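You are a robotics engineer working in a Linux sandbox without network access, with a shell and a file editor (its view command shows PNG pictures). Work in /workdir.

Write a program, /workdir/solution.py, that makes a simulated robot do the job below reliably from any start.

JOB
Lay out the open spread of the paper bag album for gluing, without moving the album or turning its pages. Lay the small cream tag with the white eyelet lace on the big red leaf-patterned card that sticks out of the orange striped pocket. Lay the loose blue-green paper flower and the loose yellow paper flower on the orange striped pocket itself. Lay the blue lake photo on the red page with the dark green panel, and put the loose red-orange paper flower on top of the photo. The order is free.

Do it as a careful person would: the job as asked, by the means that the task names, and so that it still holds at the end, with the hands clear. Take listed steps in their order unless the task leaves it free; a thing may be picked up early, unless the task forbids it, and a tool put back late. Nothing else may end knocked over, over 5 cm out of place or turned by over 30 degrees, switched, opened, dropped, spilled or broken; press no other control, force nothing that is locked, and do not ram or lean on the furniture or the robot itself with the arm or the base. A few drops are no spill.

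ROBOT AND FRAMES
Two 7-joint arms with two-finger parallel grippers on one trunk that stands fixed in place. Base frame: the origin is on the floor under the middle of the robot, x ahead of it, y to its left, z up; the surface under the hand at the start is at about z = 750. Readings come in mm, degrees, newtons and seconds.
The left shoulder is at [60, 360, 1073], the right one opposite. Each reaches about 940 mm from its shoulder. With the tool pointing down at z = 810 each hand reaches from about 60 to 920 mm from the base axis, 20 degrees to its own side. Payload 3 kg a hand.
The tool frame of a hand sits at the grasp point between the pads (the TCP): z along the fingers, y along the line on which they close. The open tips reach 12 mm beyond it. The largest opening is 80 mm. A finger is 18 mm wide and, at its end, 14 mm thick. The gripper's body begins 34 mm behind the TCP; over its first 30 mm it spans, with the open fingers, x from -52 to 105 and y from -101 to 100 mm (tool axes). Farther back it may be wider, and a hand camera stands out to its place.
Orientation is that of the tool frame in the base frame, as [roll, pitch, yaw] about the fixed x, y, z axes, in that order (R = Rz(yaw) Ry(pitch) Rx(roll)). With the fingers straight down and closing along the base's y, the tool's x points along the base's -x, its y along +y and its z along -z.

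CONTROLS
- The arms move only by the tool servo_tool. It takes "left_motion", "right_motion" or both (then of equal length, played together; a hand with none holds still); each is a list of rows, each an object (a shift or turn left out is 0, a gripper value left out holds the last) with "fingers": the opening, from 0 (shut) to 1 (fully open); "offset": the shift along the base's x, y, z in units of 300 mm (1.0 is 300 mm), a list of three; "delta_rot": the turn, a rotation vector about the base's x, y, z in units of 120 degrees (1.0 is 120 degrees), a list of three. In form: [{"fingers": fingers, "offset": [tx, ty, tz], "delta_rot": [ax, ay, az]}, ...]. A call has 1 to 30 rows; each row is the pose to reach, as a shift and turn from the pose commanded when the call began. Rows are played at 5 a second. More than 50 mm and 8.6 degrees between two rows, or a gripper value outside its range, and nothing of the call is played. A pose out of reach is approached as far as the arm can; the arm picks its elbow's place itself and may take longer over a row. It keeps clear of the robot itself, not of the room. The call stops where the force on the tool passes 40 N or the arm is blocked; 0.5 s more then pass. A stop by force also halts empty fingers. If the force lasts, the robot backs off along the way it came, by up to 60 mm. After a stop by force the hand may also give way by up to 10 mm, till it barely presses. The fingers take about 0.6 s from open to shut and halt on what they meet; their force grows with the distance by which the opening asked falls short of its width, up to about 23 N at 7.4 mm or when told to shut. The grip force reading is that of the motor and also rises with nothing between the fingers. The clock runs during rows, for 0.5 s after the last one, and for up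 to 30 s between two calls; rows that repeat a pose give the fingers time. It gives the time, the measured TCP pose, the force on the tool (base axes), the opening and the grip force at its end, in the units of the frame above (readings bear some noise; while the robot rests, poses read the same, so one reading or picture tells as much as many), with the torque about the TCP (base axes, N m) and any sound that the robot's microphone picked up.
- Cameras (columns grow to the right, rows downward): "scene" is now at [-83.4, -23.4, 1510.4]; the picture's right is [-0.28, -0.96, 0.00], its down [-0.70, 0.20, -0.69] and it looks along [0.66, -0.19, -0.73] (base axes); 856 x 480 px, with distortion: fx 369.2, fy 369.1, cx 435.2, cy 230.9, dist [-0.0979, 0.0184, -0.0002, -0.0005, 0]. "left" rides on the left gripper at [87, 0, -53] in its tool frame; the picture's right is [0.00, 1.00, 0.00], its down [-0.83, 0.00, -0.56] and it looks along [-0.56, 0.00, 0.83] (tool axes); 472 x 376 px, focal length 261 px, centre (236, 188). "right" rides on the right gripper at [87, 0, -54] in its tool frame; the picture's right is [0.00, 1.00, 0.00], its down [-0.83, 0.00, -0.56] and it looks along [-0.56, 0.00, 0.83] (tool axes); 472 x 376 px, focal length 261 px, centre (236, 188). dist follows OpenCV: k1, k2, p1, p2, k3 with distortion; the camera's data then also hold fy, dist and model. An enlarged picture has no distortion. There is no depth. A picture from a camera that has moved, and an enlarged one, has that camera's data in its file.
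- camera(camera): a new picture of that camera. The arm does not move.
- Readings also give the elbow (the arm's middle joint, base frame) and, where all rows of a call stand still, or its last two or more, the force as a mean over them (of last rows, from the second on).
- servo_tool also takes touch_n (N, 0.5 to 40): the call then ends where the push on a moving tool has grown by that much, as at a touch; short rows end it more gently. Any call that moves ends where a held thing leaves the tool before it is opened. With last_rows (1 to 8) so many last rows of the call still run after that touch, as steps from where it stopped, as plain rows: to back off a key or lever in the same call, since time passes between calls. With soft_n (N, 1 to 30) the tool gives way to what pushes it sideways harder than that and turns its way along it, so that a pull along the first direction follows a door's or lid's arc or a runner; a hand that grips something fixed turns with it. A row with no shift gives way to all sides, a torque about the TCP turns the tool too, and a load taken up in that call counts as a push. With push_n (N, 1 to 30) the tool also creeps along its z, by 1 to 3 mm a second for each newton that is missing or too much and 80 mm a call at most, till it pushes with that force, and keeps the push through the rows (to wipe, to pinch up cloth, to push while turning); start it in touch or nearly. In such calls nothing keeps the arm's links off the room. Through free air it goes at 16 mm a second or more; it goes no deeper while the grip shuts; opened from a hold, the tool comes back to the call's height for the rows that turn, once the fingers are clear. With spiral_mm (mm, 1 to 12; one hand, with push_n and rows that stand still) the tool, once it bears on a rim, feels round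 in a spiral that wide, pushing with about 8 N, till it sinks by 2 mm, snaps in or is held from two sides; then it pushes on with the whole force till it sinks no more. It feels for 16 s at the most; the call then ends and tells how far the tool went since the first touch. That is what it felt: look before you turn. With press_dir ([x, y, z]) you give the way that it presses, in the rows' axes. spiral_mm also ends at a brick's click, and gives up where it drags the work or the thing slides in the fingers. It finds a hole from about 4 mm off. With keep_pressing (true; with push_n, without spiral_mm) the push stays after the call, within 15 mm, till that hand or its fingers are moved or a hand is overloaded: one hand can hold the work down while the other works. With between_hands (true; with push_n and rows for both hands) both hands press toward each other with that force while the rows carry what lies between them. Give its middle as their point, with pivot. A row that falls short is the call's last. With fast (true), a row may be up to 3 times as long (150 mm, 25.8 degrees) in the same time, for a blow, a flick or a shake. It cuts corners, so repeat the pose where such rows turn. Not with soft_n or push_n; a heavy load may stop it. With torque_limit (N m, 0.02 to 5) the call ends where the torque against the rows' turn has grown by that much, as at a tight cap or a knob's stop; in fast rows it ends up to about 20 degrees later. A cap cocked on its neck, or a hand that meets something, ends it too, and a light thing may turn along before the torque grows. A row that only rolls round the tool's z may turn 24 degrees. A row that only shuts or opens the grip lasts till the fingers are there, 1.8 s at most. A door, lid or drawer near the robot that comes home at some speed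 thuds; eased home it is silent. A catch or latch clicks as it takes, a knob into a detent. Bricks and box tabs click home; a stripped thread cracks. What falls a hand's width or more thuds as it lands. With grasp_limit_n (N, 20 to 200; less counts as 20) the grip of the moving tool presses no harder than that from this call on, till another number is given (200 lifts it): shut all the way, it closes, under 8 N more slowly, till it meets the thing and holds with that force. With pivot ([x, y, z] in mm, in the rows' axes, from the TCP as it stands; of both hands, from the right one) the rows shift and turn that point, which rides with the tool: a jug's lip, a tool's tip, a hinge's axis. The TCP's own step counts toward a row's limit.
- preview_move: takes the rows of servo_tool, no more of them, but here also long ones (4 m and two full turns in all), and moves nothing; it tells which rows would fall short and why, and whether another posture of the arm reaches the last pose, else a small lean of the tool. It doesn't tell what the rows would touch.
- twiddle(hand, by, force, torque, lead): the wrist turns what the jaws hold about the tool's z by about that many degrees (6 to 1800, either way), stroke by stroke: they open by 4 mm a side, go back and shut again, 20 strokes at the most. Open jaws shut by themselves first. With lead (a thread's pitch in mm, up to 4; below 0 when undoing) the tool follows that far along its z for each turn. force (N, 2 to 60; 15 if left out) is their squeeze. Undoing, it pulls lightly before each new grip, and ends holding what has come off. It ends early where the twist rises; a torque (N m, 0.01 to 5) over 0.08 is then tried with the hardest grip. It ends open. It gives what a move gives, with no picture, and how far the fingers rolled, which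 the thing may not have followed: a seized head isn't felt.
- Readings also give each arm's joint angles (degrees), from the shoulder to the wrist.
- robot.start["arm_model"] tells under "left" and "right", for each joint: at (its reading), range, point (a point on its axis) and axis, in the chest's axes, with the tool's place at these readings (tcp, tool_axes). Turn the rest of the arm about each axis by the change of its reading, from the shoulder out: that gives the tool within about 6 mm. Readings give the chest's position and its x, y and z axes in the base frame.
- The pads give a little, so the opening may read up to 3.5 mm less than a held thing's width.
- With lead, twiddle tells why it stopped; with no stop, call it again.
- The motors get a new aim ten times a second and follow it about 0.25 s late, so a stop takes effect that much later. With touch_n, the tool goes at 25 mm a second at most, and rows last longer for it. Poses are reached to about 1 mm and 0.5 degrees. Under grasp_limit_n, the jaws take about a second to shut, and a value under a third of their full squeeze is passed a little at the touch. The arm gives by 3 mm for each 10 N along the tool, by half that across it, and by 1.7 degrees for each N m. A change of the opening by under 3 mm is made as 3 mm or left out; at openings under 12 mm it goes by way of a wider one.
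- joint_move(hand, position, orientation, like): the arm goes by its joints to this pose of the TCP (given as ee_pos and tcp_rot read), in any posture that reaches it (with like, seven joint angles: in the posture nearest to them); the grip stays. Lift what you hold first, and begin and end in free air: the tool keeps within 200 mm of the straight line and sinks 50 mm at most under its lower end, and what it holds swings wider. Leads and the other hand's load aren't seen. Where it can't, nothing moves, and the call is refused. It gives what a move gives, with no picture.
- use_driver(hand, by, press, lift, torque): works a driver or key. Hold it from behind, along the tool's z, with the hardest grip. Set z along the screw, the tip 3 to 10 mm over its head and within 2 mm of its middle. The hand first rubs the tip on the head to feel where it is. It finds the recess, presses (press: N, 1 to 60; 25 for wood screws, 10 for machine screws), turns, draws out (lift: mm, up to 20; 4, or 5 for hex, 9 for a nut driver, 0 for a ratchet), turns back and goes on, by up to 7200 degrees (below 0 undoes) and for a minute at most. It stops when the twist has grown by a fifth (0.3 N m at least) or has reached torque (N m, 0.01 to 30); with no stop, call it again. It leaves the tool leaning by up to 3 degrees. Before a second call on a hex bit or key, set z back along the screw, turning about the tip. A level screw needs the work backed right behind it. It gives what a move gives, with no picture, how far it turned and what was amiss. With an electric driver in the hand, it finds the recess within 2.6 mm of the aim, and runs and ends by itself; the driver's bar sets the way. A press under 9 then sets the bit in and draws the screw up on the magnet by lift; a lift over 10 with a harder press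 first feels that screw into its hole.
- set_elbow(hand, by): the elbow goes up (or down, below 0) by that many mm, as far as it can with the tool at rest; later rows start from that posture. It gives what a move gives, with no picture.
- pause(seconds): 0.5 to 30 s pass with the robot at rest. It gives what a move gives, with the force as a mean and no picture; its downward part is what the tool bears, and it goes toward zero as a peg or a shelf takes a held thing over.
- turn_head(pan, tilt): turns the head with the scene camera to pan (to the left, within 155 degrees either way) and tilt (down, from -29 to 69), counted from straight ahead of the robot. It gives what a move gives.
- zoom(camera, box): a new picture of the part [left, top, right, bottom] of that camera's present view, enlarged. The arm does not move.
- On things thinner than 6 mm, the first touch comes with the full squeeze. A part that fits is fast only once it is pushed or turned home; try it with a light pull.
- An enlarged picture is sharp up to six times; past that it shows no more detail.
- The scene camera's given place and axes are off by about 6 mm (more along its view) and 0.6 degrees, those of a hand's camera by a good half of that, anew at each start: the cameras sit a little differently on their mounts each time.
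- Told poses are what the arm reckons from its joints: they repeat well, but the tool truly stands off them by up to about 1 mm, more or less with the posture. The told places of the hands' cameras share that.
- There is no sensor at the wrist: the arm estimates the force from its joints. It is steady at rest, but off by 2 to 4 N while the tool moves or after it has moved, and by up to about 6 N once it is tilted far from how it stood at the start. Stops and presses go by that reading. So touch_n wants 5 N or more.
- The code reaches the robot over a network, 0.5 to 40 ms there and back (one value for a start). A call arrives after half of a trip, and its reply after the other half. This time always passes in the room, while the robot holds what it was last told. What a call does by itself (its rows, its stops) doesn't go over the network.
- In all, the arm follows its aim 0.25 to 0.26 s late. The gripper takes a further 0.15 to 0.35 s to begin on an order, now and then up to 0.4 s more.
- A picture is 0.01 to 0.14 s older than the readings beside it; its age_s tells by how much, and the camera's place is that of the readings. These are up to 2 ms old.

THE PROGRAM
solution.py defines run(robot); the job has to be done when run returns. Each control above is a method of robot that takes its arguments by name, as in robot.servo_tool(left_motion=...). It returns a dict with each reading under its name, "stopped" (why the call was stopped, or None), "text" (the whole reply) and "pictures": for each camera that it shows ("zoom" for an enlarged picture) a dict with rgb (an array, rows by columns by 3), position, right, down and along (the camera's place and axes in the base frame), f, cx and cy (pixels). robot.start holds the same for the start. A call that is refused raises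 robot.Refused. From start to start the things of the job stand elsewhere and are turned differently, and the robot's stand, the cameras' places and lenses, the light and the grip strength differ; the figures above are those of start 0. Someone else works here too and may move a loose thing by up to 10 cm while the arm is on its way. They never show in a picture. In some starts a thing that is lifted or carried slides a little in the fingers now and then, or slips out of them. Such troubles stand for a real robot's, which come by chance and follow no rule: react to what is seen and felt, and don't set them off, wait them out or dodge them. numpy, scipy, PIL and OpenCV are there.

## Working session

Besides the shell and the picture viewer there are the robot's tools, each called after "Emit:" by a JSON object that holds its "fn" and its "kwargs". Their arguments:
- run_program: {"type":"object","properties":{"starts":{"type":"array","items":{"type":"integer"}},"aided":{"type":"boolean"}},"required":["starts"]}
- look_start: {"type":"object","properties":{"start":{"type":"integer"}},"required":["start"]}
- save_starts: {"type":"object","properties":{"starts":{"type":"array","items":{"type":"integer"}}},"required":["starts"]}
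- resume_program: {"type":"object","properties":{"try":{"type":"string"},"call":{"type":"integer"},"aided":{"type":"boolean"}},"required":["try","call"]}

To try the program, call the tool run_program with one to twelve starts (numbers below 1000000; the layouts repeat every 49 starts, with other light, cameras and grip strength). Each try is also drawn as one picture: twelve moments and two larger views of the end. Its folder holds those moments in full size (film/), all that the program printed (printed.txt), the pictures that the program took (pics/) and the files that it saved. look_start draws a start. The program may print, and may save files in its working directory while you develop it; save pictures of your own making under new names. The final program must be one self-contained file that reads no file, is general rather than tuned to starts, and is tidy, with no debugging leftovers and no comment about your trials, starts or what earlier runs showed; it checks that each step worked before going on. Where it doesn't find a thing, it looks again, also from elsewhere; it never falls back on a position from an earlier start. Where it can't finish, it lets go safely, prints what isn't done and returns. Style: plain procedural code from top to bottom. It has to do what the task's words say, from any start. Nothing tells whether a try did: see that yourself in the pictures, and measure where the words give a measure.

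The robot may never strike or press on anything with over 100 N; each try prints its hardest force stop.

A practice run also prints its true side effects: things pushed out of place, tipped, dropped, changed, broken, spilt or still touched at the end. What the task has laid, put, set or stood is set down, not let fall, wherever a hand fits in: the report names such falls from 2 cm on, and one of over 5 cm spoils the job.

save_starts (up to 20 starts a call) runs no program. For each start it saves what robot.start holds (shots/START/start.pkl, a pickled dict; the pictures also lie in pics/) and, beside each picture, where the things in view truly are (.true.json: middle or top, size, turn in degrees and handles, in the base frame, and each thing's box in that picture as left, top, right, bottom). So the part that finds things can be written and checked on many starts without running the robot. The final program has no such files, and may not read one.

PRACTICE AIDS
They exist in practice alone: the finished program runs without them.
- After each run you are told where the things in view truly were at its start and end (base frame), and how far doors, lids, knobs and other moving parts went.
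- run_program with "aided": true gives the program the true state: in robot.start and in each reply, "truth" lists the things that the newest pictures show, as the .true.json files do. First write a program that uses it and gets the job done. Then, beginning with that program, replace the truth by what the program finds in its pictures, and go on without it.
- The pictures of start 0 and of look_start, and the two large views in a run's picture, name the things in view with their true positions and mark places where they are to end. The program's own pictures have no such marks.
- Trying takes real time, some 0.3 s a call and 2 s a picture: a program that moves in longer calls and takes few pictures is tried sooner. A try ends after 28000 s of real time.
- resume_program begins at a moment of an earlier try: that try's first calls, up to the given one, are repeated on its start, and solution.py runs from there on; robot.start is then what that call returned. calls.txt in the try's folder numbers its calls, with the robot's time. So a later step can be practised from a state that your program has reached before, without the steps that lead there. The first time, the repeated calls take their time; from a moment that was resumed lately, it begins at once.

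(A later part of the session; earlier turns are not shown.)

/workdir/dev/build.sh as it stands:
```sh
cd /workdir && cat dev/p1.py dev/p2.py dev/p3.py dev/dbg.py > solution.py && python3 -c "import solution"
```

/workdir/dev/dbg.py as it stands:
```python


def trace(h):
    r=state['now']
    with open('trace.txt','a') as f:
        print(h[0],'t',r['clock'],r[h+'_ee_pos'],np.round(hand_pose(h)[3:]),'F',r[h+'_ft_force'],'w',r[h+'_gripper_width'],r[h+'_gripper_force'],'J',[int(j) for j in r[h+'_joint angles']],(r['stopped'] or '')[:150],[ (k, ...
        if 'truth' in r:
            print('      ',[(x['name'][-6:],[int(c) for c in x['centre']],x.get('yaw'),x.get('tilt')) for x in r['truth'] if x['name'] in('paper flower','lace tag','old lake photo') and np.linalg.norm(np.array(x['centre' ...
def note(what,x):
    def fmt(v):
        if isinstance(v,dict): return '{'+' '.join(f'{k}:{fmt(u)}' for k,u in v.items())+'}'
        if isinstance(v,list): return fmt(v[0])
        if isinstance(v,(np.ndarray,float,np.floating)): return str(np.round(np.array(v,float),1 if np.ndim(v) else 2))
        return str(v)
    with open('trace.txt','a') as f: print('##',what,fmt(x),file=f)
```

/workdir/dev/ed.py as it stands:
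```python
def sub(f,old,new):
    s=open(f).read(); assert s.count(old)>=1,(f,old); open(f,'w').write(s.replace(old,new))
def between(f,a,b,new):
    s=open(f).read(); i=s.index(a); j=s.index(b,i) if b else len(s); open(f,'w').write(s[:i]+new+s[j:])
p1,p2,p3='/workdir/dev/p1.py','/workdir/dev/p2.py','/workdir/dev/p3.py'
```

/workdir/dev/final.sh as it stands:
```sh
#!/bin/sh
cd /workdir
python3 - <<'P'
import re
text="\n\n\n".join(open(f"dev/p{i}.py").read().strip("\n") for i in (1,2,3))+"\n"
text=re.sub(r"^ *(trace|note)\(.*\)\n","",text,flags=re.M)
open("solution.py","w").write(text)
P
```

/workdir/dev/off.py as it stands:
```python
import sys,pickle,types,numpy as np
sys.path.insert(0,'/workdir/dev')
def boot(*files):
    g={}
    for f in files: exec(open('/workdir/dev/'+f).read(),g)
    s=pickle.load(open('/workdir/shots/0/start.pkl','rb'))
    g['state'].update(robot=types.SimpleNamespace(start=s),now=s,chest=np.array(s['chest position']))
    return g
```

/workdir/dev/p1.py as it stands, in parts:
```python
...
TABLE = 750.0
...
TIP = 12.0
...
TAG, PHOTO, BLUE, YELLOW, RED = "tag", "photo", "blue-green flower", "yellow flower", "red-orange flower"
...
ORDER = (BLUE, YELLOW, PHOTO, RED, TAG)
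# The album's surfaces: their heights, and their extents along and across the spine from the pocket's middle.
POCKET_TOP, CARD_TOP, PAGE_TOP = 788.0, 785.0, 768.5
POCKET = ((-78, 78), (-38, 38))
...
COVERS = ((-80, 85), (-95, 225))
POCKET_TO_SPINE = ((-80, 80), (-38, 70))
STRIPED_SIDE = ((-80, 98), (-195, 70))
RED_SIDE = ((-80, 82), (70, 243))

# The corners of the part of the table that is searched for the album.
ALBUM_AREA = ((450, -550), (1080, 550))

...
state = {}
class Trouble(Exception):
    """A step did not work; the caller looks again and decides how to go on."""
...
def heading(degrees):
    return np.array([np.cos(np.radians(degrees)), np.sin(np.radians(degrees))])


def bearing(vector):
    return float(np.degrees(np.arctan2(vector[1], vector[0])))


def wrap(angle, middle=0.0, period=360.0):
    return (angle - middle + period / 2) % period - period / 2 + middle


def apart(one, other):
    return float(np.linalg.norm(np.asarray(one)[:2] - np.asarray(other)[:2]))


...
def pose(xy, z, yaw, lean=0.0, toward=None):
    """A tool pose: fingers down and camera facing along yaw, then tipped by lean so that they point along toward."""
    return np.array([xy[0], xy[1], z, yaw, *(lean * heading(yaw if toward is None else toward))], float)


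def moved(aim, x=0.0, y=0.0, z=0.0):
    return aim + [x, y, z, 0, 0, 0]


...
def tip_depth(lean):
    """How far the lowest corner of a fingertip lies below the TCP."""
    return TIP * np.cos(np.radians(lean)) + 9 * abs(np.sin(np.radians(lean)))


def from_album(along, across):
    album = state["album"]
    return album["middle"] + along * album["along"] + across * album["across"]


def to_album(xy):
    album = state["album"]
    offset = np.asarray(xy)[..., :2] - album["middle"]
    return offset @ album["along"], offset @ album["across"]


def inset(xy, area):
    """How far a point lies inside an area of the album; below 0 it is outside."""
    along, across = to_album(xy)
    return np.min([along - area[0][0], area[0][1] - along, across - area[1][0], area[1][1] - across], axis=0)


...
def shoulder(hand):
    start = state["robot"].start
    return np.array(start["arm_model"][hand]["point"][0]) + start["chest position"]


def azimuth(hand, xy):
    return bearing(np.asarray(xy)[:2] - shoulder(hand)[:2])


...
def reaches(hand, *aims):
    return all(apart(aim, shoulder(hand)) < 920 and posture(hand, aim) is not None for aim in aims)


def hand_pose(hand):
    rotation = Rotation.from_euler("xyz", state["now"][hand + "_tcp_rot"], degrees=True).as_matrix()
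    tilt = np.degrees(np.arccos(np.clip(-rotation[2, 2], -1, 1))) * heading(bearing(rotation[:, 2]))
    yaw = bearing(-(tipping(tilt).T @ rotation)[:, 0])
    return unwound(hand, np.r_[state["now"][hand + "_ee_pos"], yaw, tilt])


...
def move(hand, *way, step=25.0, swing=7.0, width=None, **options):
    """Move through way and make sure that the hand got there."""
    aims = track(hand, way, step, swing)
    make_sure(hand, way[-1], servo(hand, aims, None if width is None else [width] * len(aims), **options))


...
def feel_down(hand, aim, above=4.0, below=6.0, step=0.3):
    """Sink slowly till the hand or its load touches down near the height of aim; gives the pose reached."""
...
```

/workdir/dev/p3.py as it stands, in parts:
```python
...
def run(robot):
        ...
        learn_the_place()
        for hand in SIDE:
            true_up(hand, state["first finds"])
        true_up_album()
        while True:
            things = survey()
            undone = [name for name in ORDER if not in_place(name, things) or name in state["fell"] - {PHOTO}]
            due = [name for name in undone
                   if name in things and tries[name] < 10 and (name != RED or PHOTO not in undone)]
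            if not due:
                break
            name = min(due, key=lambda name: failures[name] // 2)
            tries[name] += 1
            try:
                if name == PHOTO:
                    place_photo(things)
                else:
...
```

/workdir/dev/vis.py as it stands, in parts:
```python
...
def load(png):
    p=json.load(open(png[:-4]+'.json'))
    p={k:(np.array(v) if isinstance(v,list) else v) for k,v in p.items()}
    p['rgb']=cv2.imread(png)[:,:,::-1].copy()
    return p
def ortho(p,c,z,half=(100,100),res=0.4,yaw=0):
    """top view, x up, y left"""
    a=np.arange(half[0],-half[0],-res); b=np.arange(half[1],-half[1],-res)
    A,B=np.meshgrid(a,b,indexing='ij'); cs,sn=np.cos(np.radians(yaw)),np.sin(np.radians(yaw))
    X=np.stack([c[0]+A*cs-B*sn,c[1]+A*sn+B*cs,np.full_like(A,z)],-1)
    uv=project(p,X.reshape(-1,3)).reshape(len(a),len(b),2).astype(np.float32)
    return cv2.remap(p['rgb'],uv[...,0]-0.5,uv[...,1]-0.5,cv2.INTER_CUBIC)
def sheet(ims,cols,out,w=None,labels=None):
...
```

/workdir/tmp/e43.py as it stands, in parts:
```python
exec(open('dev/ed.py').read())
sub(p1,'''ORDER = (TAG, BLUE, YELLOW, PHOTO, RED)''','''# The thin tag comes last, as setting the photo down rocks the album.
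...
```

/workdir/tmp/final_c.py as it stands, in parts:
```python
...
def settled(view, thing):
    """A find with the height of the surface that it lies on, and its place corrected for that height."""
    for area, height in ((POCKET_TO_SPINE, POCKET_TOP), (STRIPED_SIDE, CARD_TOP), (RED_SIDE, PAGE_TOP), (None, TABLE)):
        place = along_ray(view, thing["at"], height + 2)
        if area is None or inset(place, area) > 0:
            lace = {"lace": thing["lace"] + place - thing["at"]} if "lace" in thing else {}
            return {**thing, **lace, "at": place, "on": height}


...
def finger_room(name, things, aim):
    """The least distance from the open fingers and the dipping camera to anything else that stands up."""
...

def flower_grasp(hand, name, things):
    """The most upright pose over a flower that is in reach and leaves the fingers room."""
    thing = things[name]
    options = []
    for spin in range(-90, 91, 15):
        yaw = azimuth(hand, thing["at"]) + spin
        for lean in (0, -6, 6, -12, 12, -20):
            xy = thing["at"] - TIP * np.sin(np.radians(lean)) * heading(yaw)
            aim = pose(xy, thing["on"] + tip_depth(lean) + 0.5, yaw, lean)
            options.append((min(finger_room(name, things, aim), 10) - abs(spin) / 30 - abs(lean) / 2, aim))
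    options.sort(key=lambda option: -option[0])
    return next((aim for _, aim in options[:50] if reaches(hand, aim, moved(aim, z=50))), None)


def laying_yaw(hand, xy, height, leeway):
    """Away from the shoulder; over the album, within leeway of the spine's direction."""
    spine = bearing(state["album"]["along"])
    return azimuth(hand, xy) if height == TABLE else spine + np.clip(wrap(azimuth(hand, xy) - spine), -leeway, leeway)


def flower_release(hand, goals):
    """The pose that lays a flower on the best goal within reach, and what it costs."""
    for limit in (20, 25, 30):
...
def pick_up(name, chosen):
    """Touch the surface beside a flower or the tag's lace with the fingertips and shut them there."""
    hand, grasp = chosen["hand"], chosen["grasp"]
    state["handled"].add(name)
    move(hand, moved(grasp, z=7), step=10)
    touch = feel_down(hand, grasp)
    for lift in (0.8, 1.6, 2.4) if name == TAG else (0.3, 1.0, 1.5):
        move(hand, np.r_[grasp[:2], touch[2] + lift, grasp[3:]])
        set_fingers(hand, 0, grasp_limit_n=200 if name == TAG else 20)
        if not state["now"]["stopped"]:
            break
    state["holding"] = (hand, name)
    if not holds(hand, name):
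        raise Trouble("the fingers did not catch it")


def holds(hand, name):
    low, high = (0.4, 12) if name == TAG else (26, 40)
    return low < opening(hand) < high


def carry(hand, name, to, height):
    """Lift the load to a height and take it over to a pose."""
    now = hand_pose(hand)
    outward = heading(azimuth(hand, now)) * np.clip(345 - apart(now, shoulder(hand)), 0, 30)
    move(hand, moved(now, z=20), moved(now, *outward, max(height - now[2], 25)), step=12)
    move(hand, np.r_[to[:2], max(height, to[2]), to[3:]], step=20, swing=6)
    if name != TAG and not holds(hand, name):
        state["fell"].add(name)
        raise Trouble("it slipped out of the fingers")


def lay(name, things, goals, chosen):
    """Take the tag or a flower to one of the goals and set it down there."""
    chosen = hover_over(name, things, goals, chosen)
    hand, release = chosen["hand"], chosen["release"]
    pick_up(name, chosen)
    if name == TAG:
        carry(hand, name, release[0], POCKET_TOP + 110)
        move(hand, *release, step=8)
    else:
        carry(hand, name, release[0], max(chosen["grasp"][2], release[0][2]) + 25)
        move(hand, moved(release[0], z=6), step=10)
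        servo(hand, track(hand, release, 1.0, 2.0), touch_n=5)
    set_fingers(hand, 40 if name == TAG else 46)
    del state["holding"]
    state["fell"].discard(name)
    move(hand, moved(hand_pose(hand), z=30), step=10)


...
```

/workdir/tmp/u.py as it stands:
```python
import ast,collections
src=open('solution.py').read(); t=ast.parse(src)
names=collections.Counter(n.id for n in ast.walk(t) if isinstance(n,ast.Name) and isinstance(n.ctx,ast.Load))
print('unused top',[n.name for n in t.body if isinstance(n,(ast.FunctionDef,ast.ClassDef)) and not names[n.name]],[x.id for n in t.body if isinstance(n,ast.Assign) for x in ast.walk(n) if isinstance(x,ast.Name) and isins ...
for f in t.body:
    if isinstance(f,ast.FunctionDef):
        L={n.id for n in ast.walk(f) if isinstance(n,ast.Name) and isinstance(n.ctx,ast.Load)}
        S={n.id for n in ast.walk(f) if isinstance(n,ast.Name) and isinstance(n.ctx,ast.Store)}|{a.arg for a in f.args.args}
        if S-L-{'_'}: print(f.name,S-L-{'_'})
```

```bash
cd /workdir && ls runs/053_start350/pics/*.png | sed 's/.*\///' | tr '\n' ' ' | cut -c1-1200; echo; sed -n 22,75p runs/053_start350/calls.txt | sed 's/ s / /' | tr '\n' ';'; cat dev/t4.py; grep -n "def \|^[a-z]" dev/lib0.py dev/vis.py | cut -c1-140
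```

```text
000_left.png 000_right.png 000_scene.png 004_scene.png 005_zoom.png 006_zoom.png 007_zoom.png 009_right.png 013_left.png 016_left.png 020_right.png 023_right.png 025_zoom.png 026_zoom.png 027_zoom.png 030_left.png 032_left.png 043_zoom.png 044_zoom.png 045_zoom.png 048_left.png 050_left.png 063_zoom.png 064_zoom.png 065_zoom.png 067_left.png 070_left.png 086_zoom.png 087_zoom.png 088_zoom.png 091_left.png 093_left.png 095_left.png 107_left.png 109_left.png 117_left.png 127_left.png 143_zoom.png 144_zoom.png 145_zoom.png 147_right.png 150_right.png 153_left.png 155_left.png 158_right.png 160_right.png 175_zoom.png 176_zoom.png 177_zoom.png 179_right.png 182_right.png 185_left.png 187_left.png 189_left.png 191_left.png 195_left.png 203_zoom.png 204_zoom.png 205_zoom.png 208_right.png 210_right.png 213_left.png 215_left.png 217_left.png 219_left.png 222_left.png 231_zoom.png 232_zoom.png 233_zoom.png 235_right.png 238_right.png 241_left.png 243_left.png 245_left.png 247_left.png 250_left.png 259_zoom.png 260_zoom.png 261_zoom.png 263_right.png 265_right.png 269_left.png 271_left.png 273_left.png 275_left.png 277_left.png 279_zoom.png 280_zoom.png 281_zoom.png 283_right.png 285_right.p

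22 34.9 zoom;23 34.9 zoom;24 38.2 joint_move;25 38.2 camera;26 39.6 servo_tool;27 39.6 camera;28 40.8 servo_tool;29 46.1 servo_tool;30 46.8 servo_tool;31 49.1 servo_tool;32 50.9 servo_tool;33 55.6 servo_tool;34 56.7 servo_tool;35 59.5 joint_move;36 59.5 zoom;37 59.6 zoom;38 59.6 zoom;39 64.2 joint_move;40 64.2 camera;41 65.6 servo_tool;42 65.7 camera;43 66.8 servo_tool;44 73.4 servo_tool;45 75.3 servo_tool;46 76.0 servo_tool;47 79.1 servo_tool;48 80.6 pause;49 81.7 servo_tool;50 83.2 servo_tool;51 86.0 joint_move;52 86.1 zoom;53 86.1 zoom;54 86.1 zoom;55 90.2 joint_move;56 90.2 camera;57 91.6 servo_tool;58 91.6 camera;59 92.8 servo_tool;60 99.0 servo_tool;61 99.7 servo_tool;62 102.0 servo_tool;63 103.7 servo_tool;64 107.8 servo_tool;65 108.7 servo_tool;66 110.6 servo_tool;67 111.8 servo_tool;68 112.9 servo_tool;69 114.1 servo_tool;70 117.1 joint_move;71 117.1 zoom;72 117.1 zoom;73 117.2 zoom;74 121.2 joint_move;75 121.2 camera;import sys,time; sys.path.insert(0,'dev')
from off import *
from vis import ortho,sheet,load
for _f in ('p1.py','p2.py','p3.py'): exec(open('/workdir/dev/'+_f).read())
_s=pickle.load(open('/workdir/shots/0/start.pkl','rb')); state.update(robot=types.SimpleNamespace(start=_s),now=_s,handled=set()); note=lambda *a:None
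np.set_printoptions(precision=1,suppress=True,linewidth=200)
vis=lambda x,k:np.dstack([np.clip(128+x*k,0,255).astype(np.uint8)]*3)
def panels(f,c,z,half=90,step=1.0):
    p=load(f); c=np.array(c,float); v=top_view([p],c-half,c+half,z,step)
    return np.hstack([ortho(p,c,z,(half,half),step)[::-1,::-1],vis(v['red'],200),vis(v['blue'],200),vis(v['light'],150),vis(v['red']-v['blue']-0.2,400)])[::-1,::-1].copy()
def setalbum(P):
    state['album']=dict(middle=np.array(P)+[-10,13],along=heading(24),across=heading(114),panel=np.array(P)+[-78,152]); state['edge']=P[0]-445
dev/lib0.py:1:import numpy as np, cv2, pickle, time
dev/lib0.py:2:from scipy.spatial.transform import Rotation as Rot
dev/lib0.py:4:def unit(v):
dev/lib0.py:7:def tool(yaw=0.0, lean=0.0, roll=0.0):
dev/lib0.py:12:class S: pass
dev/lib0.py:13:st=S()
dev/lib0.py:14:def init(robot):
dev/lib0.py:16:def pose(h):
dev/lib0.py:18:def rows_to(h,way,step=45,turn=8.0,fingers=None):
dev/lib0.py:31:def show(h,tag=''):
dev/lib0.py:34:def move(h,p,R=None,fingers=None,step=45,turn=8.0,tag='',**kw):
dev/lib0.py:40:def grip(h,w,n=1,**kw):
dev/lib0.py:42:def snap(cam,name=None):
dev/lib0.py:47:def zoom(cam,box,name=None):
dev/lib0.py:52:def project(p,X):
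dev/lib0.py:59:def zoom_at(cam,p,X,half,name=None):
dev/lib0.py:62:def truth(name,r=None):
dev/lib0.py:66:def tell(*names):
dev/lib0.py:69:def scene_at(X,half=30):
dev/lib0.py:72:def show(h,tag=''):
dev/vis.py:1:import numpy as np, cv2, pickle, json, glob, sys
dev/vis.py:2:sys.path.insert(0,'/workdir/dev')
dev/vis.py:3:from lib0 import project
dev/vis.py:4:def load(png):
dev/vis.py:9:def ortho(p,c,z,half=(100,100),res=0.4,yaw=0):
dev/vis.py:16:def sheet(ims,cols,out,w=None,labels=None):
dev/vis.py:25:if __name__=='__main__':
```

```bash
cd /workdir && python3 - <<'E'
exec(open('dev/t4.py').read())
d='runs/053_start350/pics/'
ims=[ortho(load(d+f+'_zoom.png'),np.array([785.,70]),780,(110,130),0.6).copy() for f in ('045','065','177')]
import cv2
ims+= [cv2.resize(load(d+f+'_left.png')['rgb'],ims[0].shape[1::-1]) for f in ('048','050','191')]
sheet(ims,3,'tmp/s.png',430)
E
```

```text
(no output)
```

View /workdir/tmp/s.png

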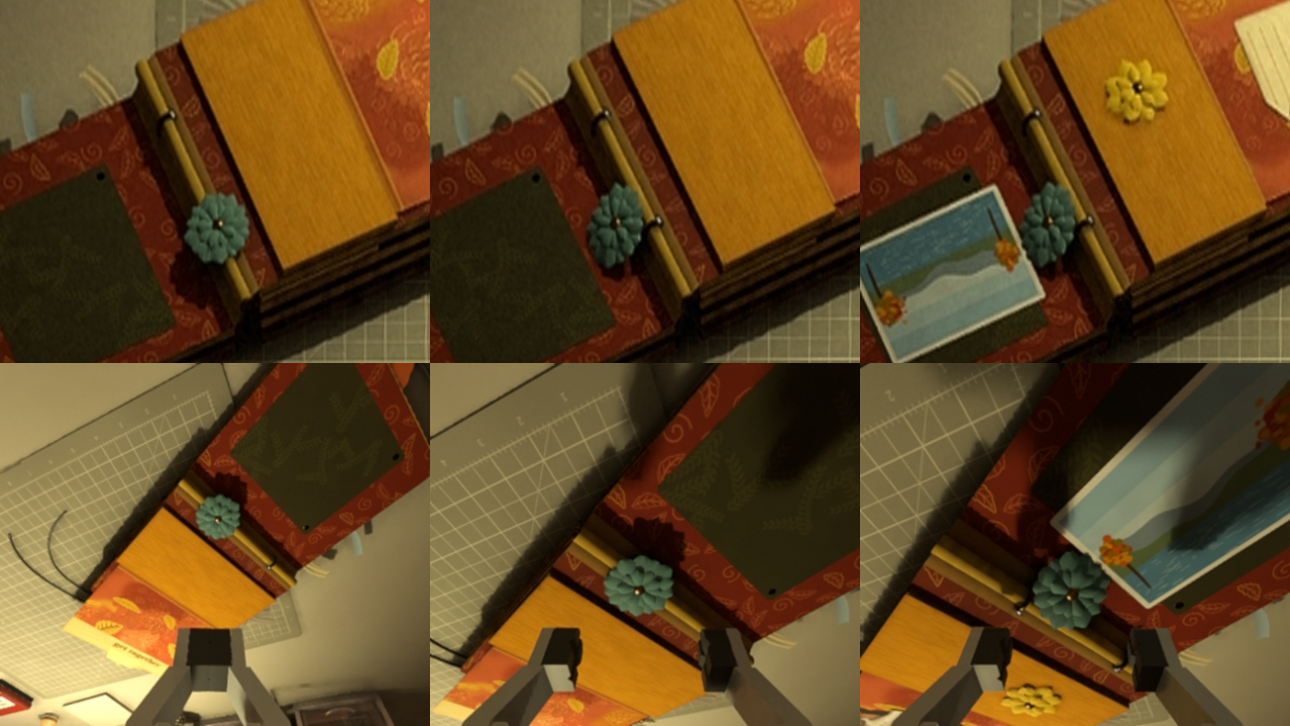

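```bash
cd /workdir && cp -r dev tmp/dev_c && python3 - <<'E'
exec(open('dev/ed.py').read())
sub(p1,'POCKET_TOP, CARD_TOP, PAGE_TOP = 788.0, 785.0, 768.5','POCKET_TOP, CARD_TOP, GUTTER_TOP, PAGE_TOP = 788.0, 785.0, 777.0, 768.5')
sub(p1,'RED_SIDE = ((-80, 82), (70, 243))\n','RED_SIDE = ((-80, 82), (70, 243))\nGUTTER = ((-80, 82), (70, 92))\nNEAR_SPINE = ((-80, 82), (25, 118))\n')
sub(p2,'''    for area, height in ((POCKET_TO_SPINE, POCKET_TOP), (STRIPED_SIDE, CARD_TOP), (RED_SIDE, PAGE_TOP), (None, TABLE)):
''','''    for area, height in ((POCKET_TO_SPINE, POCKET_TOP), (STRIPED_SIDE, CARD_TOP), (GUTTER, GUTTER_TOP),
                         (RED_SIDE, PAGE_TOP), (None, TABLE)):
''')
between(p3,'def flower_grasp(','def laying_yaw(','''def flower_grasp(hand, name, things):
    """The most upright pose over a flower that is in reach and leaves the fingers room."""
    at, on = things[name]["at"], things[name]["on"]
    facing = azimuth(hand, at)
    spins = range(-90, 91, 15)
    # Near the spine the fingers close along it, so that both come down equally far.
    if inset(at, NEAR_SPINE) > 0:
        spins = [wrap(bearing(state["album"]["across"]) - facing, 0, 180)]
    if on == GUTTER_TOP:
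        along, across = to_album(at)
        at = from_album(along, max(across, GUTTER[1][1] - 5))
    options = []
    for spin in spins:
        for lean in (0, -6, 6, -12, 12, -20):
            xy = at - TIP * np.sin(np.radians(lean)) * heading(facing + spin)
            aim = pose(xy, on + tip_depth(lean) + 0.5, facing + spin, lean)
            options.append((min(finger_room(name, things, aim), 10) - abs(spin) / 30 - abs(lean) / 2, aim))
    options.sort(key=lambda option: -option[0])
    return next((aim for _, aim in options[:50] if reaches(hand, aim, moved(aim, z=50))), None)


''')
sub(p3,'''    move(hand, moved(grasp, z=7), step=10)
    touch = feel_down(hand, grasp)
''','''    above = max(POCKET_TOP + TIP + 7 - grasp[2], 4) if inset(grasp, NEAR_SPINE) > 0 else 4
    move(hand, moved(grasp, z=above + 3), step=10)
    touch = feel_down(hand, grasp, above)
''')
between(p3,'def carry(','def lay(name','''def by_the_front(now, to):
    """The corners of a way from the table onto the album that crosses only its front edge, and not the spine."""
    if inset(now, COVERS) > 0 or inset(to, COVERS) < 0:
        return []
    front, (along, across) = COVERS[0][0] - 50, to_album(now)
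    last = np.r_[from_album(front, to_album(to)[1]), to[2:]]
    return [np.r_[from_album(front, across), now[2:]], last] if along > front else [last]


def carry(hand, name, to, height):
    """Lift the load to a height and take it over to a pose."""
    now = hand_pose(hand)
    outward = heading(azimuth(hand, now)) * np.clip(345 - apart(now, shoulder(hand)), 0, 30)
    move(hand, moved(now, z=20), moved(now, *outward, max(height - now[2], 25)), step=12)
    to = np.r_[to[:2], max(height, to[2]), to[3:]]
    move(hand, *([] if name == TAG else by_the_front(hand_pose(hand), to)), to, step=20, swing=6)
    if name != TAG and not holds(hand, name):
        state["fell"].add(name)
        raise Trouble("it slipped out of the fingers")


''')
E
cat dev/drop.py; sh dev/build.sh
```

```text
_servo = servo
def servo(hand, aims, widths=None, **options):
    name = state.get("holding", (None, None))[1]
    done = state.setdefault("dropped", set())
    if name in (TAG, PHOTO) and name not in done and apart(aims[0], aims[-1]) > 150 and (name == TAG or abs(aims[-1][3] + 90) > 30):
        done.add(name)
        rng = np.random.default_rng(int(abs(state["album"]["panel"].sum()) * 1000) + len(name))
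        frac = rng.uniform(0.5, 1.0)
        _servo(hand, aims[:int(frac * len(aims))], None, **options)
        note("DROP", {name: frac})
        set_fingers(hand, 30)
        state["now"] = state["robot"].pause(seconds=1); trace(hand)
        state["fell"].add(state.pop("holding")[1])
        raise Trouble("forced drop at %.2f" % frac)
    return _servo(hand, aims, widths, **options)
```

```bash
cd /workdir && cat > dev/gutter.py <<'E'

_goals_for, _lay, _place = goals_for, lay, place
BAD = [(-20, 62), (10, 72), (-40, 78), (25, 84), (0, 48), (-35, 68), (-10, 93), (-55, 75)]
def goals_for(name, things):
    k = state.setdefault("k", 0)
    if name == BLUE and k < len(BAD):
        return [(from_album(*BAD[k]), POCKET_TOP + 6)]
    return _goals_for(name, things)
def lay(name, things, goals, chosen):
    print("at", np.round(to_album(things[name]["at"])), things[name]["on"], chosen["hand"], np.round(chosen["grasp"]), end=" ")
    _lay(name, things, goals, chosen)
    print("laid")
    state["k"] += 1
ORDER_ALL = ORDER
_in_place = in_place
def in_place(name, things):
    return name != BLUE or _in_place(name, things)
E
cat dev/p1.py dev/p2.py dev/p3.py dev/dbg.py dev/gutter.py | sed 's/tries\[name\] < 10/tries[name] < 16/' > solution.py; python3 -c "import solution"
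```

```text
(no output)
```

Emit:
{"fn": "run_program", "kwargs": {"starts": [350,355,250], "aided": true}}

```text
start 350: the program ran to its end; ended at 451 s after 253 calls; force stops 0; side effects: none; picture: runs/054_start350/film.png
truly, at the start (base frame, mm): paper flower middle [418.0, 229.0, 752.0], turned 29.0 degrees; striped album page middle [810.0, 17.0, 782.0], turned to -0.0 degrees (shut 0.0, open 180.0); lace tag middle [472.0, -440.0, 751.0], turned 142.0 degrees; floral pull-out card middle [854.0, -62.0, 784.0], turned -66.0 degrees; old lake photo middle [418.0, 377.0, 750.0], turned -148.0 degrees; red album page middle [744.0, 163.0, 766.0], turned to 180.5 degrees (shut 0.0, open 180.0); paper flower middle [458.0, 13.0, 752.0], turned -101.0 degrees; paper flower middle [581.0, -105.0, 752.0], turned 163.0 degrees; chipboard card middle [695.0, 395.0, 750.0], turned -87.0 degrees; album tie middle [743.0, 281.0, 752.0]; journal card middle [735.0, 179.0, 766.0], turned 114.0 degrees; album tie middle [762.0, 273.0, 752.0]; album cover middle [742.0, 163.0, 756.0], turned to 180.5 degrees (shut 0.0, open 180.0); eyelet lace middle [428.0, -409.0, 754.0], its own corners [[457.0, -414.0, 759.0], [419.0, -381.0, 754.0], [398.0, -402.0, 755.0], [440.0, -439.0, 757.0]], 72% lying open; album tie middle [759.0, -107.0, 753.0]; chipboard tag middle [685.0, 530.0, 750.0], turned -2.0 degrees
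truly, at the end (base frame, mm): paper flower middle [828.0, 39.0, 790.0], turned -135.0 degrees; striped album page middle [810.0, 17.0, 782.0], turned to -0.0 degrees (shut 0.0, open 180.0); lace tag middle [472.0, -440.0, 751.0], turned 142.0 degrees; floral pull-out card middle [854.0, -62.0, 784.0], turned -66.0 degrees; old lake photo middle [418.0, 377.0, 750.0], turned -148.0 degrees; red album page middle [744.0, 163.0, 766.0], turned to 180.5 degrees (shut 0.0, open 180.0); paper flower middle [458.0, 13.0, 752.0], turned -101.0 degrees; paper flower middle [581.0, -105.0, 752.0], turned 163.0 degrees; eyelet lace middle [428.0, -409.0, 754.0], its own corners [[457.0, -414.0, 759.0], [419.0, -381.0, 754.0], [398.0, -402.0, 755.0], [440.0, -439.0, 757.0]], 72% lying open; embosser crank middle [697.0, -690.0, 867.0], turned to 0.0 degrees (shut 0.0, open 1800.0); colored pencil middle [485.0, 784.0, 753.0], turned -117.0 degrees; chipboard offcut middle [492.0, -798.0, 752.0], turned -42.0 degrees; chipboard offcut middle [490.0, -800.0, 750.0], turned -78.0 degrees; chipboard tag middle [685.0, 530.0, 750.0], turned -2.0 degrees; rubber stamp middle [675.0, -425.0, 764.0], turned -84.0 degrees; chipboard offcut middle [502.0, -808.0, 751.0], turned -112.0 degrees
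truly, parts that move: striped album page turns from 0 (shut) to 180 (open) degrees: -0 at the start, -0 to -0 on the way, -0 at the end; red album page turns from 0 (shut) to 180 (open) degrees: 180.5 at the start, 180.5 to 180.5 on the way, 180.5 at the end; album cover turns from 0 (shut) to 180 (open) degrees: 180.5 at the start, 180.5 to 180.5 on the way, 180.5 at the end; embosser crank turns from 0 (shut) to 1800 (open) degrees: 0 at the start, 0 to 0 on the way, 0 at the end; olive album page turns from 0 (shut) to 180 (open) degrees: -0 at the start, -0 to -0 on the way, -0 at the end; brown album page turns from 0 (shut) to 180 (open) degrees: -0 at the start, -0 to -0 on the way, -0 at the end
at [-263.  338.] 750.0 left [412. 229. 762. -20.   0.  -0.] blue-green flower: it slipped out of the fingers
at [-194.  191.] 750.0 left [536. 124. 762. -26.   0.  -0.] blue-green flower: it slipped out of the fingers
at [-29.  77.] 777.0 left [729.  97. 790. -66.   0.  -0.] laid
at [-19.  60.] 788.0 left [750.  77. 800. -66.   0.  -0.] laid
at [ 5. 77.] 777.0 left [760. 112. 790. -66.   0.  -0.] laid
at [-33.  77.] 777.0 left [726.  96. 790. -66.   0.  -0.] laid
at [25. 89.] 777.0 left [778. 121. 790. -66.   0.  -0.] laid
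at [-2. 49.] 788.0 left [770.  74. 800. -66.   0.  -0.] laid
at [-39.  77.] 777.0 left [720.  93. 790. -66.   0.  -0.] laid
at [-2. 89.] 768.5 left [753. 111. 781. -66.   0.  -0.] laid
at [-60.  79.] 777.0 left [701.  85. 790. -66.   0.  -0.] laid
All five things lie in their places.

start 355: the program ran to its end; ended at 222 s after 157 calls; force stops 0; side effects: paper flower was let fall 2 cm into its place; picture: runs/054_start355/film.png
truly, at the start (base frame, mm): paper flower middle [642.0, 26.0, 752.0], turned -66.0 degrees; striped album page middle [860.0, -33.0, 782.0], turned to -0.0 degrees (shut 0.0, open 180.0); lace tag middle [510.0, -10.0, 751.0], turned 169.0 degrees; floral pull-out card middle [904.0, -112.0, 784.0], turned -66.0 degrees; old lake photo middle [556.0, 457.0, 750.0], turned 23.0 degrees; red album page middle [794.0, 113.0, 766.0], turned to 180.5 degrees (shut 0.0, open 180.0); paper flower middle [495.0, -332.0, 752.0], turned 102.0 degrees; paper flower middle [607.0, 133.0, 752.0], turned -107.0 degrees; eyelet lace middle [456.0, -2.0, 754.0], its own corners [[485.0, 7.0, 759.0], [436.0, 19.0, 754.0], [426.0, -9.0, 755.0], [480.0, -23.0, 757.0]], 72% lying open; chipboard card middle [745.0, 345.0, 750.0], turned -87.0 degrees; journal card middle [785.0, 129.0, 766.0], turned 114.0 degrees; album tie middle [793.0, 231.0, 752.0]; album cover middle [792.0, 113.0, 756.0], turned to 180.5 degrees (shut 0.0, open 180.0); album tie middle [812.0, 223.0, 752.0]; chipboard card middle [840.0, 350.0, 750.0], turned -94.0 degrees; chipboard tag middle [735.0, 480.0, 750.0], turned -2.0 degrees
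truly, at the end (base frame, mm): paper flower middle [845.0, 68.0, 779.0], turned 107.0 degrees; striped album page middle [856.0, -31.0, 782.0], turned to -0.0 degrees (shut 0.0, open 180.0); lace tag middle [510.0, -10.0, 751.0], turned 169.0 degrees; floral pull-out card middle [896.0, -108.0, 784.0], turned -69.0 degrees; old lake photo middle [556.0, 457.0, 750.0], turned 23.0 degrees; red album page middle [796.0, 118.0, 766.0], turned to 180.5 degrees (shut 0.0, open 180.0); paper flower middle [495.0, -332.0, 752.0], turned 102.0 degrees; paper flower middle [607.0, 133.0, 752.0], turned -107.0 degrees; colored pencil middle [535.0, 734.0, 753.0], turned -117.0 degrees; colored pencil middle [548.0, 801.0, 753.0], turned -103.0 degrees; rubber stamp middle [725.0, -475.0, 764.0], turned -84.0 degrees; embosser crank middle [747.0, -740.0, 867.0], turned to 0.0 degrees (shut 0.0, open 1800.0); torn blotted tag middle [728.0, 615.0, 750.0], turned -76.0 degrees; chipboard offcut middle [542.0, -848.0, 752.0], turned -42.0 degrees; chipboard offcut middle [540.0, -850.0, 750.0], turned -78.0 degrees; colored pencil middle [556.0, 844.0, 753.0], turned -97.0 degrees
truly, parts that move: striped album page turns from 0 (shut) to 180 (open) degrees: -0 at the start, -0 to -0 on the way, -0 at the end; red album page turns from 0 (shut) to 180 (open) degrees: 180.5 at the start, 180.5 to 180.5 on the way, 180.5 at the end; album cover turns from 0 (shut) to 180 (open) degrees: 180.5 at the start, 178.7 to 180.5 on the way, 180.5 at the end; embosser crank turns from 0 (shut) to 1800 (open) degrees: 0 at the start, 0 to 0 on the way, 0 at the end; olive album page turns from 0 (shut) to 180 (open) degrees: -0 at the start, -0 to -0 on the way, -0 at the end; brown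 album page turns from 0 (shut) to 180 (open) degrees: -0 at the start, -0 to -0 on the way, -0 at the end
at [-168.  125.] 750.0 left [646.  26. 762. -30.   0.  -0.] laid
at [-24.  64.] 788.0 left [802.  30. 801. -66.   2.  -5.] laid
at [14. 79.] 777.0 left [827.  67. 791. -66.   5. -11.] laid
at [-31.  78.] 777.0 left [787.  47. 790. -66.   0.  -0.] blue-green flower: the fingers did not catch it
at [ 35. 137.] 768.5 left [825. 119. 782. -17.   6.  -2.] laid
blue-green flower: neither hand can move the blue-green flower
blue-green flower: neither hand can move the blue-green flower
blue-green flower: neither hand can move the blue-green flower
blue-green flower: neither hand can move the blue-green flower
blue-green flower: neither hand can move the blue-green flower
blue-green flower: neither hand can move the blue-green flower
blue-green flower: neither hand can move the blue-green flower
blue-green flower: neither hand can move the blue-green flower
blue-green flower: neither hand can move the blue-green flower
blue-green flower: neither hand can move the blue-green flower
blue-green flower: neither hand can move the blue-green flower
Not done: blue-green flower

start 250: the program ran to its end; ended at 392 s after 231 calls; force stops 0; side effects: none; picture: runs/054_start250/film.png
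truly, at the start (base frame, mm): paper flower middle [451.0, 204.0, 752.0], turned -112.0 degrees; striped album page middle [760.0, -33.0, 782.0], turned to -0.0 degrees (shut 0.0, open 180.0); lace tag middle [467.0, -392.0, 751.0], turned -27.0 degrees; floral pull-out card middle [804.0, -112.0, 784.0], turned -66.0 degrees; old lake photo middle [384.0, 7.0, 750.0], turned 54.0 degrees; red album page middle [694.0, 113.0, 766.0], turned to 180.5 degrees (shut 0.0, open 180.0); paper flower middle [514.0, 63.0, 752.0], turned -91.0 degrees; paper flower middle [544.0, -89.0, 752.0], turned 34.0 degrees; journal card middle [685.0, 129.0, 766.0], turned 114.0 degrees; album tie middle [693.0, 231.0, 752.0]; album cover middle [692.0, 113.0, 756.0], turned to 180.5 degrees (shut 0.0, open 180.0); album tie middle [712.0, 223.0, 752.0]; chipboard card middle [645.0, 345.0, 750.0], turned -87.0 degrees; eyelet lace middle [516.0, -415.0, 754.0], its own corners [[486.0, -415.0, 759.0], [530.0, -441.0, 754.0], [547.0, -417.0, 755.0], [499.0, -388.0, 757.0]], 72% lying open; chipboard card middle [740.0, 350.0, 750.0], turned -94.0 degrees; album tie middle [709.0, -157.0, 753.0]
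truly, at the end (base frame, mm): paper flower middle [788.0, -12.0, 790.0], turned 76.0 degrees; striped album page middle [760.0, -33.0, 782.0], turned to -0.0 degrees (shut 0.0, open 180.0); lace tag middle [467.0, -392.0, 751.0], turned -27.0 degrees; floral pull-out card middle [804.0, -111.0, 784.0], turned -66.0 degrees; old lake photo middle [384.0, 7.0, 750.0], turned 54.0 degrees; red album page middle [693.0, 113.0, 766.0], turned to 180.5 degrees (shut 0.0, open 180.0); paper flower middle [514.0, 63.0, 752.0], turned -91.0 degrees; paper flower middle [544.0, -89.0, 752.0], turned 34.0 degrees; eyelet lace middle [516.0, -415.0, 754.0], its own corners [[486.0, -415.0, 759.0], [530.0, -441.0, 754.0], [547.0, -417.0, 755.0], [499.0, -388.0, 757.0]], 72% lying open; colored pencil middle [435.0, 734.0, 753.0], turned -117.0 degrees; rubber stamp middle [625.0, -475.0, 764.0], turned -84.0 degrees; embosser crank middle [647.0, -740.0, 867.0], turned to 0.0 degrees (shut 0.0, open 1800.0); torn blotted tag middle [628.0, 615.0, 750.0], turned -76.0 degrees; chipboard tag middle [635.0, 480.0, 750.0], turned -2.0 degrees; colored pencil middle [448.0, 801.0, 753.0], turned -103.0 degrees; rubber stamp middle [685.0, -472.0, 764.0], turned -95.0 degrees
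truly, parts that move: striped album page turns from 0 (shut) to 180 (open) degrees: -0 at the start, -0 to -0 on the way, -0 at the end; red album page turns from 0 (shut) to 180 (open) degrees: 180.5 at the start, 180.5 to 180.5 on the way, 180.5 at the end; album cover turns from 0 (shut) to 180 (open) degrees: 180.5 at the start, 180.5 to 180.5 on the way, 180.5 at the end; embosser crank turns from 0 (shut) to 1800 (open) degrees: 0 at the start, 0 to 0 on the way, 0 at the end; olive album page turns from 0 (shut) to 180 (open) degrees: -0 at the start, -0 to -0 on the way, -0 at the end; brown album page turns from 0 (shut) to 180 (open) degrees: -0 at the start, -0 to -0 on the way, -0 at the end
at [-186.  331.] 750.0 left [449. 208. 762. -21.   0.  -0.] laid
at [-22.  62.] 788.0 left [708.  28. 800. -66.   0.  -0.] laid
at [13. 81.] 777.0 left [730.  65. 790. -66.   0.  -0.] laid
at [-28.  78.] 777.0 left [693.  49. 790. -66.   0.  -0.] laid
at [34. 82.] 777.0 left [749.  73. 790. -66.   0.  -0.] laid
at [ 7. 46.] 788.0 left [741.  25. 800. -66.   0.  -0.] laid
at [-33.  79.] 777.0 left [688.  46. 790. -66.   0.  -0.] laid
at [ 1. 91.] 768.5 left [718.  64. 781. -66.   0.  -0.] laid
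at [-54.  80.] 777.0 left [669.  38. 790. -66.   0.  -0.] laid
All five things lie in their places.
```

```bash
cd /workdir && n=$(grep -n "## plan" runs/054_start355/trace.txt | sed -n 4p | cut -d: -f1); sed -n "$((n-1)),$((n+26))p" runs/054_start355/trace.txt | cut -c1-230; ls runs/054_start355/pics/*left.png | sed 's/.*\///' | tr '\n' ' '
```

```text
## survey {blue-green flower:{at:[790.7  38.6] score:0.7 on:777.0} yellow flower:{at:[ 497.7 -328.2] score:0.88 on:750.0} photo:{at:[563. 455.] yaw:23.2 size:[97.9 72.3] filled:0.85 on:750.0} red-orange flower:{at:[611.8 133. ] sc
## plan {hand:left grasp:[787.1  46.7 789.5 -66.2   0.   -0. ] release:[ 8.366e+02  6.640e+01  8.114e+02 -1.200e+00  1.500e+01 -3.000e-01] cost:15.0}
l t 143.8 [790.5, 38.4, 907.7] [-66.  -0.  -0.] F [0.1, -0.8, -1.0] w 46.0 0.0 J [22, 62, 2, 43, -2, 73, -41]  
       [('flower', [790, 40, 780], 94.0, 29)]
## look {blue-green flower:{at:[789.6  37.6] score:0.98}}
l t 145.3 [786.2, 46.3, 817.1] [-66.  -0.  -0.] F [-0.4, -1.4, -0.8] w 52.0 0.0 J [22, 66, 2, 49, -2, 63, -41]  
       [('flower', [816, 99, 771], 98.0, 1)]
## look {blue-green flower:None}
l t 146.6 [775.6, 51.2, 879.8] [-66.  -0.  -0.] F [0.1, -1.4, -1.1] w 52.0 0.0 J [21, 56, 2, 58, -2, 64, -41]  
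       []
l t 147.7 [790.1, 38.0, 906.8] [-66.  -0.  -0.] F [-0.8, -0.5, -0.3] w 52.0 0.0 J [22, 62, 2, 44, -2, 73, -41]  
       []
## look {blue-green flower:None}
l t 149.2 [785.1, 45.9, 818.0] [-66.  -0.  -0.] F [-0.6, -2.2, 0.3] w 52.0 0.1 J [22, 66, 2, 50, -2, 63, -41]  
       [('flower', [826, 120, 771], 101.0, 1)]
l t 149.9 [785.9, 45.9, 810.4] [-67.   0.   0.] F [-0.5, -1.8, -0.5] w 52.0 0.0 J [22, 67, 2, 49, -2, 63, -42]  
       [('flower', [826, 120, 771], 101.0, 1)]
l t 156.4 [786.2, 46.2, 800.0] [-67.   0.   0.] F [-0.2, -0.9, 0.2] w 52.0 0.0 J [22, 68, 2, 48, -2, 62, -42]  
       [('flower', [826, 120, 771], 101.0, 1)]
l t 162.9 [785.9, 45.9, 793.0] [-66.   0.   0.] F [-0.9, -0.2, 0.3] w 52.0 0.0 J [22, 69, 2, 48, -2, 62, -41]  
       [('flower', [826, 120, 771], 101.0, 1)]
l t 169.5 [785.6, 46.0, 783.6] [-66.   0.   0.] F [-0.9, -0.8, 0.3] w 52.0 0.0 J [22, 70, 2, 47, -2, 61, -41]  
       [('flower', [826, 120, 771], 101.0, 1)]
l t 170.2 [785.6, 46.0, 783.6] [-66.   0.   0.] F [-0.9, -0.9, 0.2] w 52.0 0.0 J [22, 70, 2, 47, -2, 61, -41]  
       [('flower', [826, 120, 771], 101.0, 1)]
l t 172.9 [785.4, 46.1, 783.8] [-66.   0.   0.] F [0.0, -0.2, 0.6] w 0.0 17.7 J [22, 70, 2, 47, -2, 61, -41]  
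       [('flower', [826, 120, 771], 101.0, 1)]
l t 175.8 [785.4, 46.1, 783.8] [-66.   0.   0.] F [0.0, -0.2, 0.7] w 50.0 0.1 J [22, 70, 2, 47, -2, 61, -41]  
000_left.png 014_left.png 017_left.png 031_left.png 033_left.png 054_left.png 056_left.png 079_left.png 081_left.png 105_left.png 107_left.png 110_left.png 129_left.png 131_left.png 
```

```bash
cd /workdir && n=$(grep -n "## plan" runs/054_start355/trace.txt | sed -n 3p | cut -d: -f1); sed -n "$((n+4)),$((n+28))p" runs/054_start355/trace.txt | cut -c1-135; echo ....; n=$(grep -n "## plan" runs/054_start355/trace.txt | sed -n 5p | cut -d: -f1); sed -n "$((n+4)),$((n+34))p" runs/054_start355/trace.txt | cut -c1-135
```

```text
l t 103.6 [825.8, 66.3, 819.3] [-66.   5. -11.] F [0.1, -0.6, -0.6] w 51.8 0.1 J [16, 68, 6, 49, 3, 54, -50]  
       [('flower', [832, 58, 780], 24.0, 29)]
## look {blue-green flower:{at:[830.5  60.3] score:0.71}}
l t 104.4 [825.8, 66.3, 810.2] [-66.   5. -11.] F [0.3, -0.2, 0.4] w 51.8 0.1 J [16, 69, 6, 48, 3, 53, -50]  
       [('flower', [832, 58, 780], 24.0, 29)]
l t 110.9 [825.6, 66.7, 800.7] [-66.   5. -11.] F [0.3, -0.3, -0.3] w 51.8 0.0 J [16, 70, 6, 48, 3, 53, -50]  
       [('flower', [832, 58, 780], 24.0, 29)]
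l t 117.5 [825.7, 66.7, 792.1] [-66.   4. -11.] F [-0.7, -0.6, -1.8] w 51.8 0.0 J [16, 72, 6, 45, 3, 54, -50]  
       [('flower', [832, 58, 780], 24.0, 29)]
l t 122.8 [826.4, 66.3, 784.8] [-66.   5. -11.] F [-0.8, -1.2, 0.4] w 51.8 0.1 J [16, 73, 6, 44, 3, 53, -50]  
       [('flower', [832, 58, 780], 24.0, 29)]
l t 123.5 [825.6, 66.1, 786.0] [-66.   5. -11.] F [-0.3, -1.2, -0.4] w 51.8 0.2 J [16, 73, 6, 44, 3, 54, -50]  
       [('flower', [832, 58, 780], 24.0, 29)]
l t 125.2 [825.7, 66.7, 785.5] [-66.   5. -11.] F [0.2, -0.4, -1.2] w 35.0 18.1 J [16, 73, 6, 44, 3, 54, -50]  
       [('flower', [830, 58, 781], 24.0, 30)]
l t 126.8 [825.5, 66.6, 832.5] [-66.   5. -11.] F [-0.1, -1.7, -1.2] w 35.0 18.4 J [16, 67, 6, 49, 3, 55, -49]  
       [('flower', [829, 58, 828], 24.0, 30)]
l t 129.9 [782.1, 35.1, 833.0] [-1.  0.  0.] F [-0.6, -1.6, -1.6] w 35.0 18.2 J [27, 65, -7, 49, 7, 64, 20]  
       [('flower', [791, 35, 826], 90.0, 18)]
l t 130.8 [782.1, 34.6, 814.8] [-1.  0. -0.] F [-0.5, -0.7, -1.6] w 35.0 18.5 J [27, 67, -7, 49, 7, 63, 20]  
       [('flower', [790, 34, 808], 90.0, 18)]
l t 132.8 [781.8, 34.4, 807.6] [-1.  0.  0.] F [1.1, -0.8, -0.7] w 35.0 17.9 J [27, 68, -7, 48, 7, 63, 20]  
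       [('flower', [790, 34, 801], 90.0, 18)]
l t 133.7 [781.7, 34.4, 807.5] [-1.  0.  0.] F [1.1, -0.8, -0.6] w 46.0 0.1 J [27, 68, -7, 48, 7, 63, 20]  
       [('flower', [790, 40, 780], 94.0, 29)]
....
l t 186.5 [821.2, 120.0, 810.9] [-17.   6.  -2.] F [-0.4, -0.7, -0.7] w 53.0 0.1 J [17, 63, 0, 58, 0, 52, 0]  
       [('flower', [826, 120, 771], 101.0, 1)]
## look {blue-green flower:{at:[820.5 120.7] score:0.94}}
l t 187.7 [820.7, 119.9, 787.6] [-17.   6.  -2.] F [-0.7, -1.4, -0.1] w 53.0 0.0 J [17, 65, 0, 57, 0, 50, 0]  
       [('flower', [826, 120, 771], 101.0, 1)]
l t 194.2 [821.0, 120.4, 780.2] [-17.   6.  -2.] F [-2.2, -0.7, 1.3] w 53.0 0.1 J [17, 67, 0, 56, 0, 50, 0]  
       [('flower', [826, 120, 769], 101.0, 2)]
l t 195.9 [821.0, 120.3, 779.6] [-18.   6.  -2.] F [-0.2, -0.5, 0.9] w 53.0 0.1 J [17, 67, 0, 56, 0, 50, 0] stopped in row 6 (left hand
       [('flower', [826, 120, 769], 101.0, 2)]
l t 196.7 [820.1, 120.1, 779.9] [-18.   6.  -2.] F [0.3, -0.2, 1.3] w 53.0 0.2 J [17, 66, 0, 57, 0, 49, 0]  
       [('flower', [826, 120, 768], 101.0, 2)]
l t 198.2 [819.7, 120.4, 779.7] [-18.   6.  -2.] F [-0.4, -1.6, 0.1] w 33.5 17.9 J [17, 66, 0, 58, 0, 49, 0]  
       [('flower', [827, 118, 769], 93.0, 3)]
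l t 200.0 [820.0, 120.8, 835.8] [-18.   6.  -2.] F [-1.4, -1.2, -0.9] w 33.5 17.8 J [17, 60, 0, 61, 0, 52, 0]  
       [('flower', [828, 118, 825], 93.0, 3)]
l t 201.5 [836.9, 66.6, 836.4] [-1. 15. -0.] F [-1.6, 0.3, -1.0] w 33.5 18.1 J [24, 64, -5, 55, -1, 46, 21]  
       [('flower', [846, 66, 827], 108.0, 11)]
l t 202.4 [836.9, 66.0, 818.1] [-1. 15. -0.] F [-0.7, -1.1, 0.3] w 33.5 18.6 J [24, 66, -5, 53, -1, 45, 22]  
       [('flower', [846, 66, 809], 109.0, 11)]
l t 204.4 [836.1, 66.4, 811.0] [-1. 15. -1.] F [-0.9, -0.8, -0.3] w 33.5 18.2 J [24, 67, -5, 54, -1, 44, 22]  
       [('flower', [845, 66, 802], 108.0, 11)]
l t 205.3 [836.1, 66.3, 811.1] [-1. 15. -1.] F [-0.9, -0.9, -0.2] w 46.5 0.1 J [24, 67, -5, 54, -1, 44, 22]  
       [('flower', [845, 68, 779], 107.0, 27)]
l t 206.4 [836.1, 66.6, 840.6] [-1. 15. -1.] F [0.8, -1.2, -2.1] w 46.5 0.0 J [24, 63, -5, 56, -1, 46, 22]  
       [('flower', [845, 68, 779], 107.0, 27)]
l t 207.5 [798.5, 79.8, 880.2] [-1. 15. -1.] F [-0.2, -0.1, -1.2] w 46.5 0.1 J [25, 49, -5, 76, -1, 40, 22]  
       [('flower', [845, 68, 779], 107.0, 27)]
l t 210.4 [399.5, 539.9, 1020.3] [25.  0.  0.] F [-0.4, -1.0, -1.8] w 46.5 0.1 J [-27, -25, 0, 152, 0, 52, -2]  
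       []
## survey {blue-green flower:{at:[843.5  66.7] score:0.68 on:777.0} yellow flower:{at:[ 497.9 -328.2] score:0.87 on:750.0} photo:{at:[5
## survey {blue-green flower:{at:[844.2  66.7] score:0.7 on:777.0} yellow flower:{at:[ 497.7 -328.2] score:0.88 on:750.0} photo:{at:[56
```

```bash
cd /workdir && sh dev/final.sh; awk 'length>120' solution.py; python3 tmp/u.py; python3 -c "import solution"; cp solution.py tmp/final_d.py
```

```text
unused top ['run'] []
```

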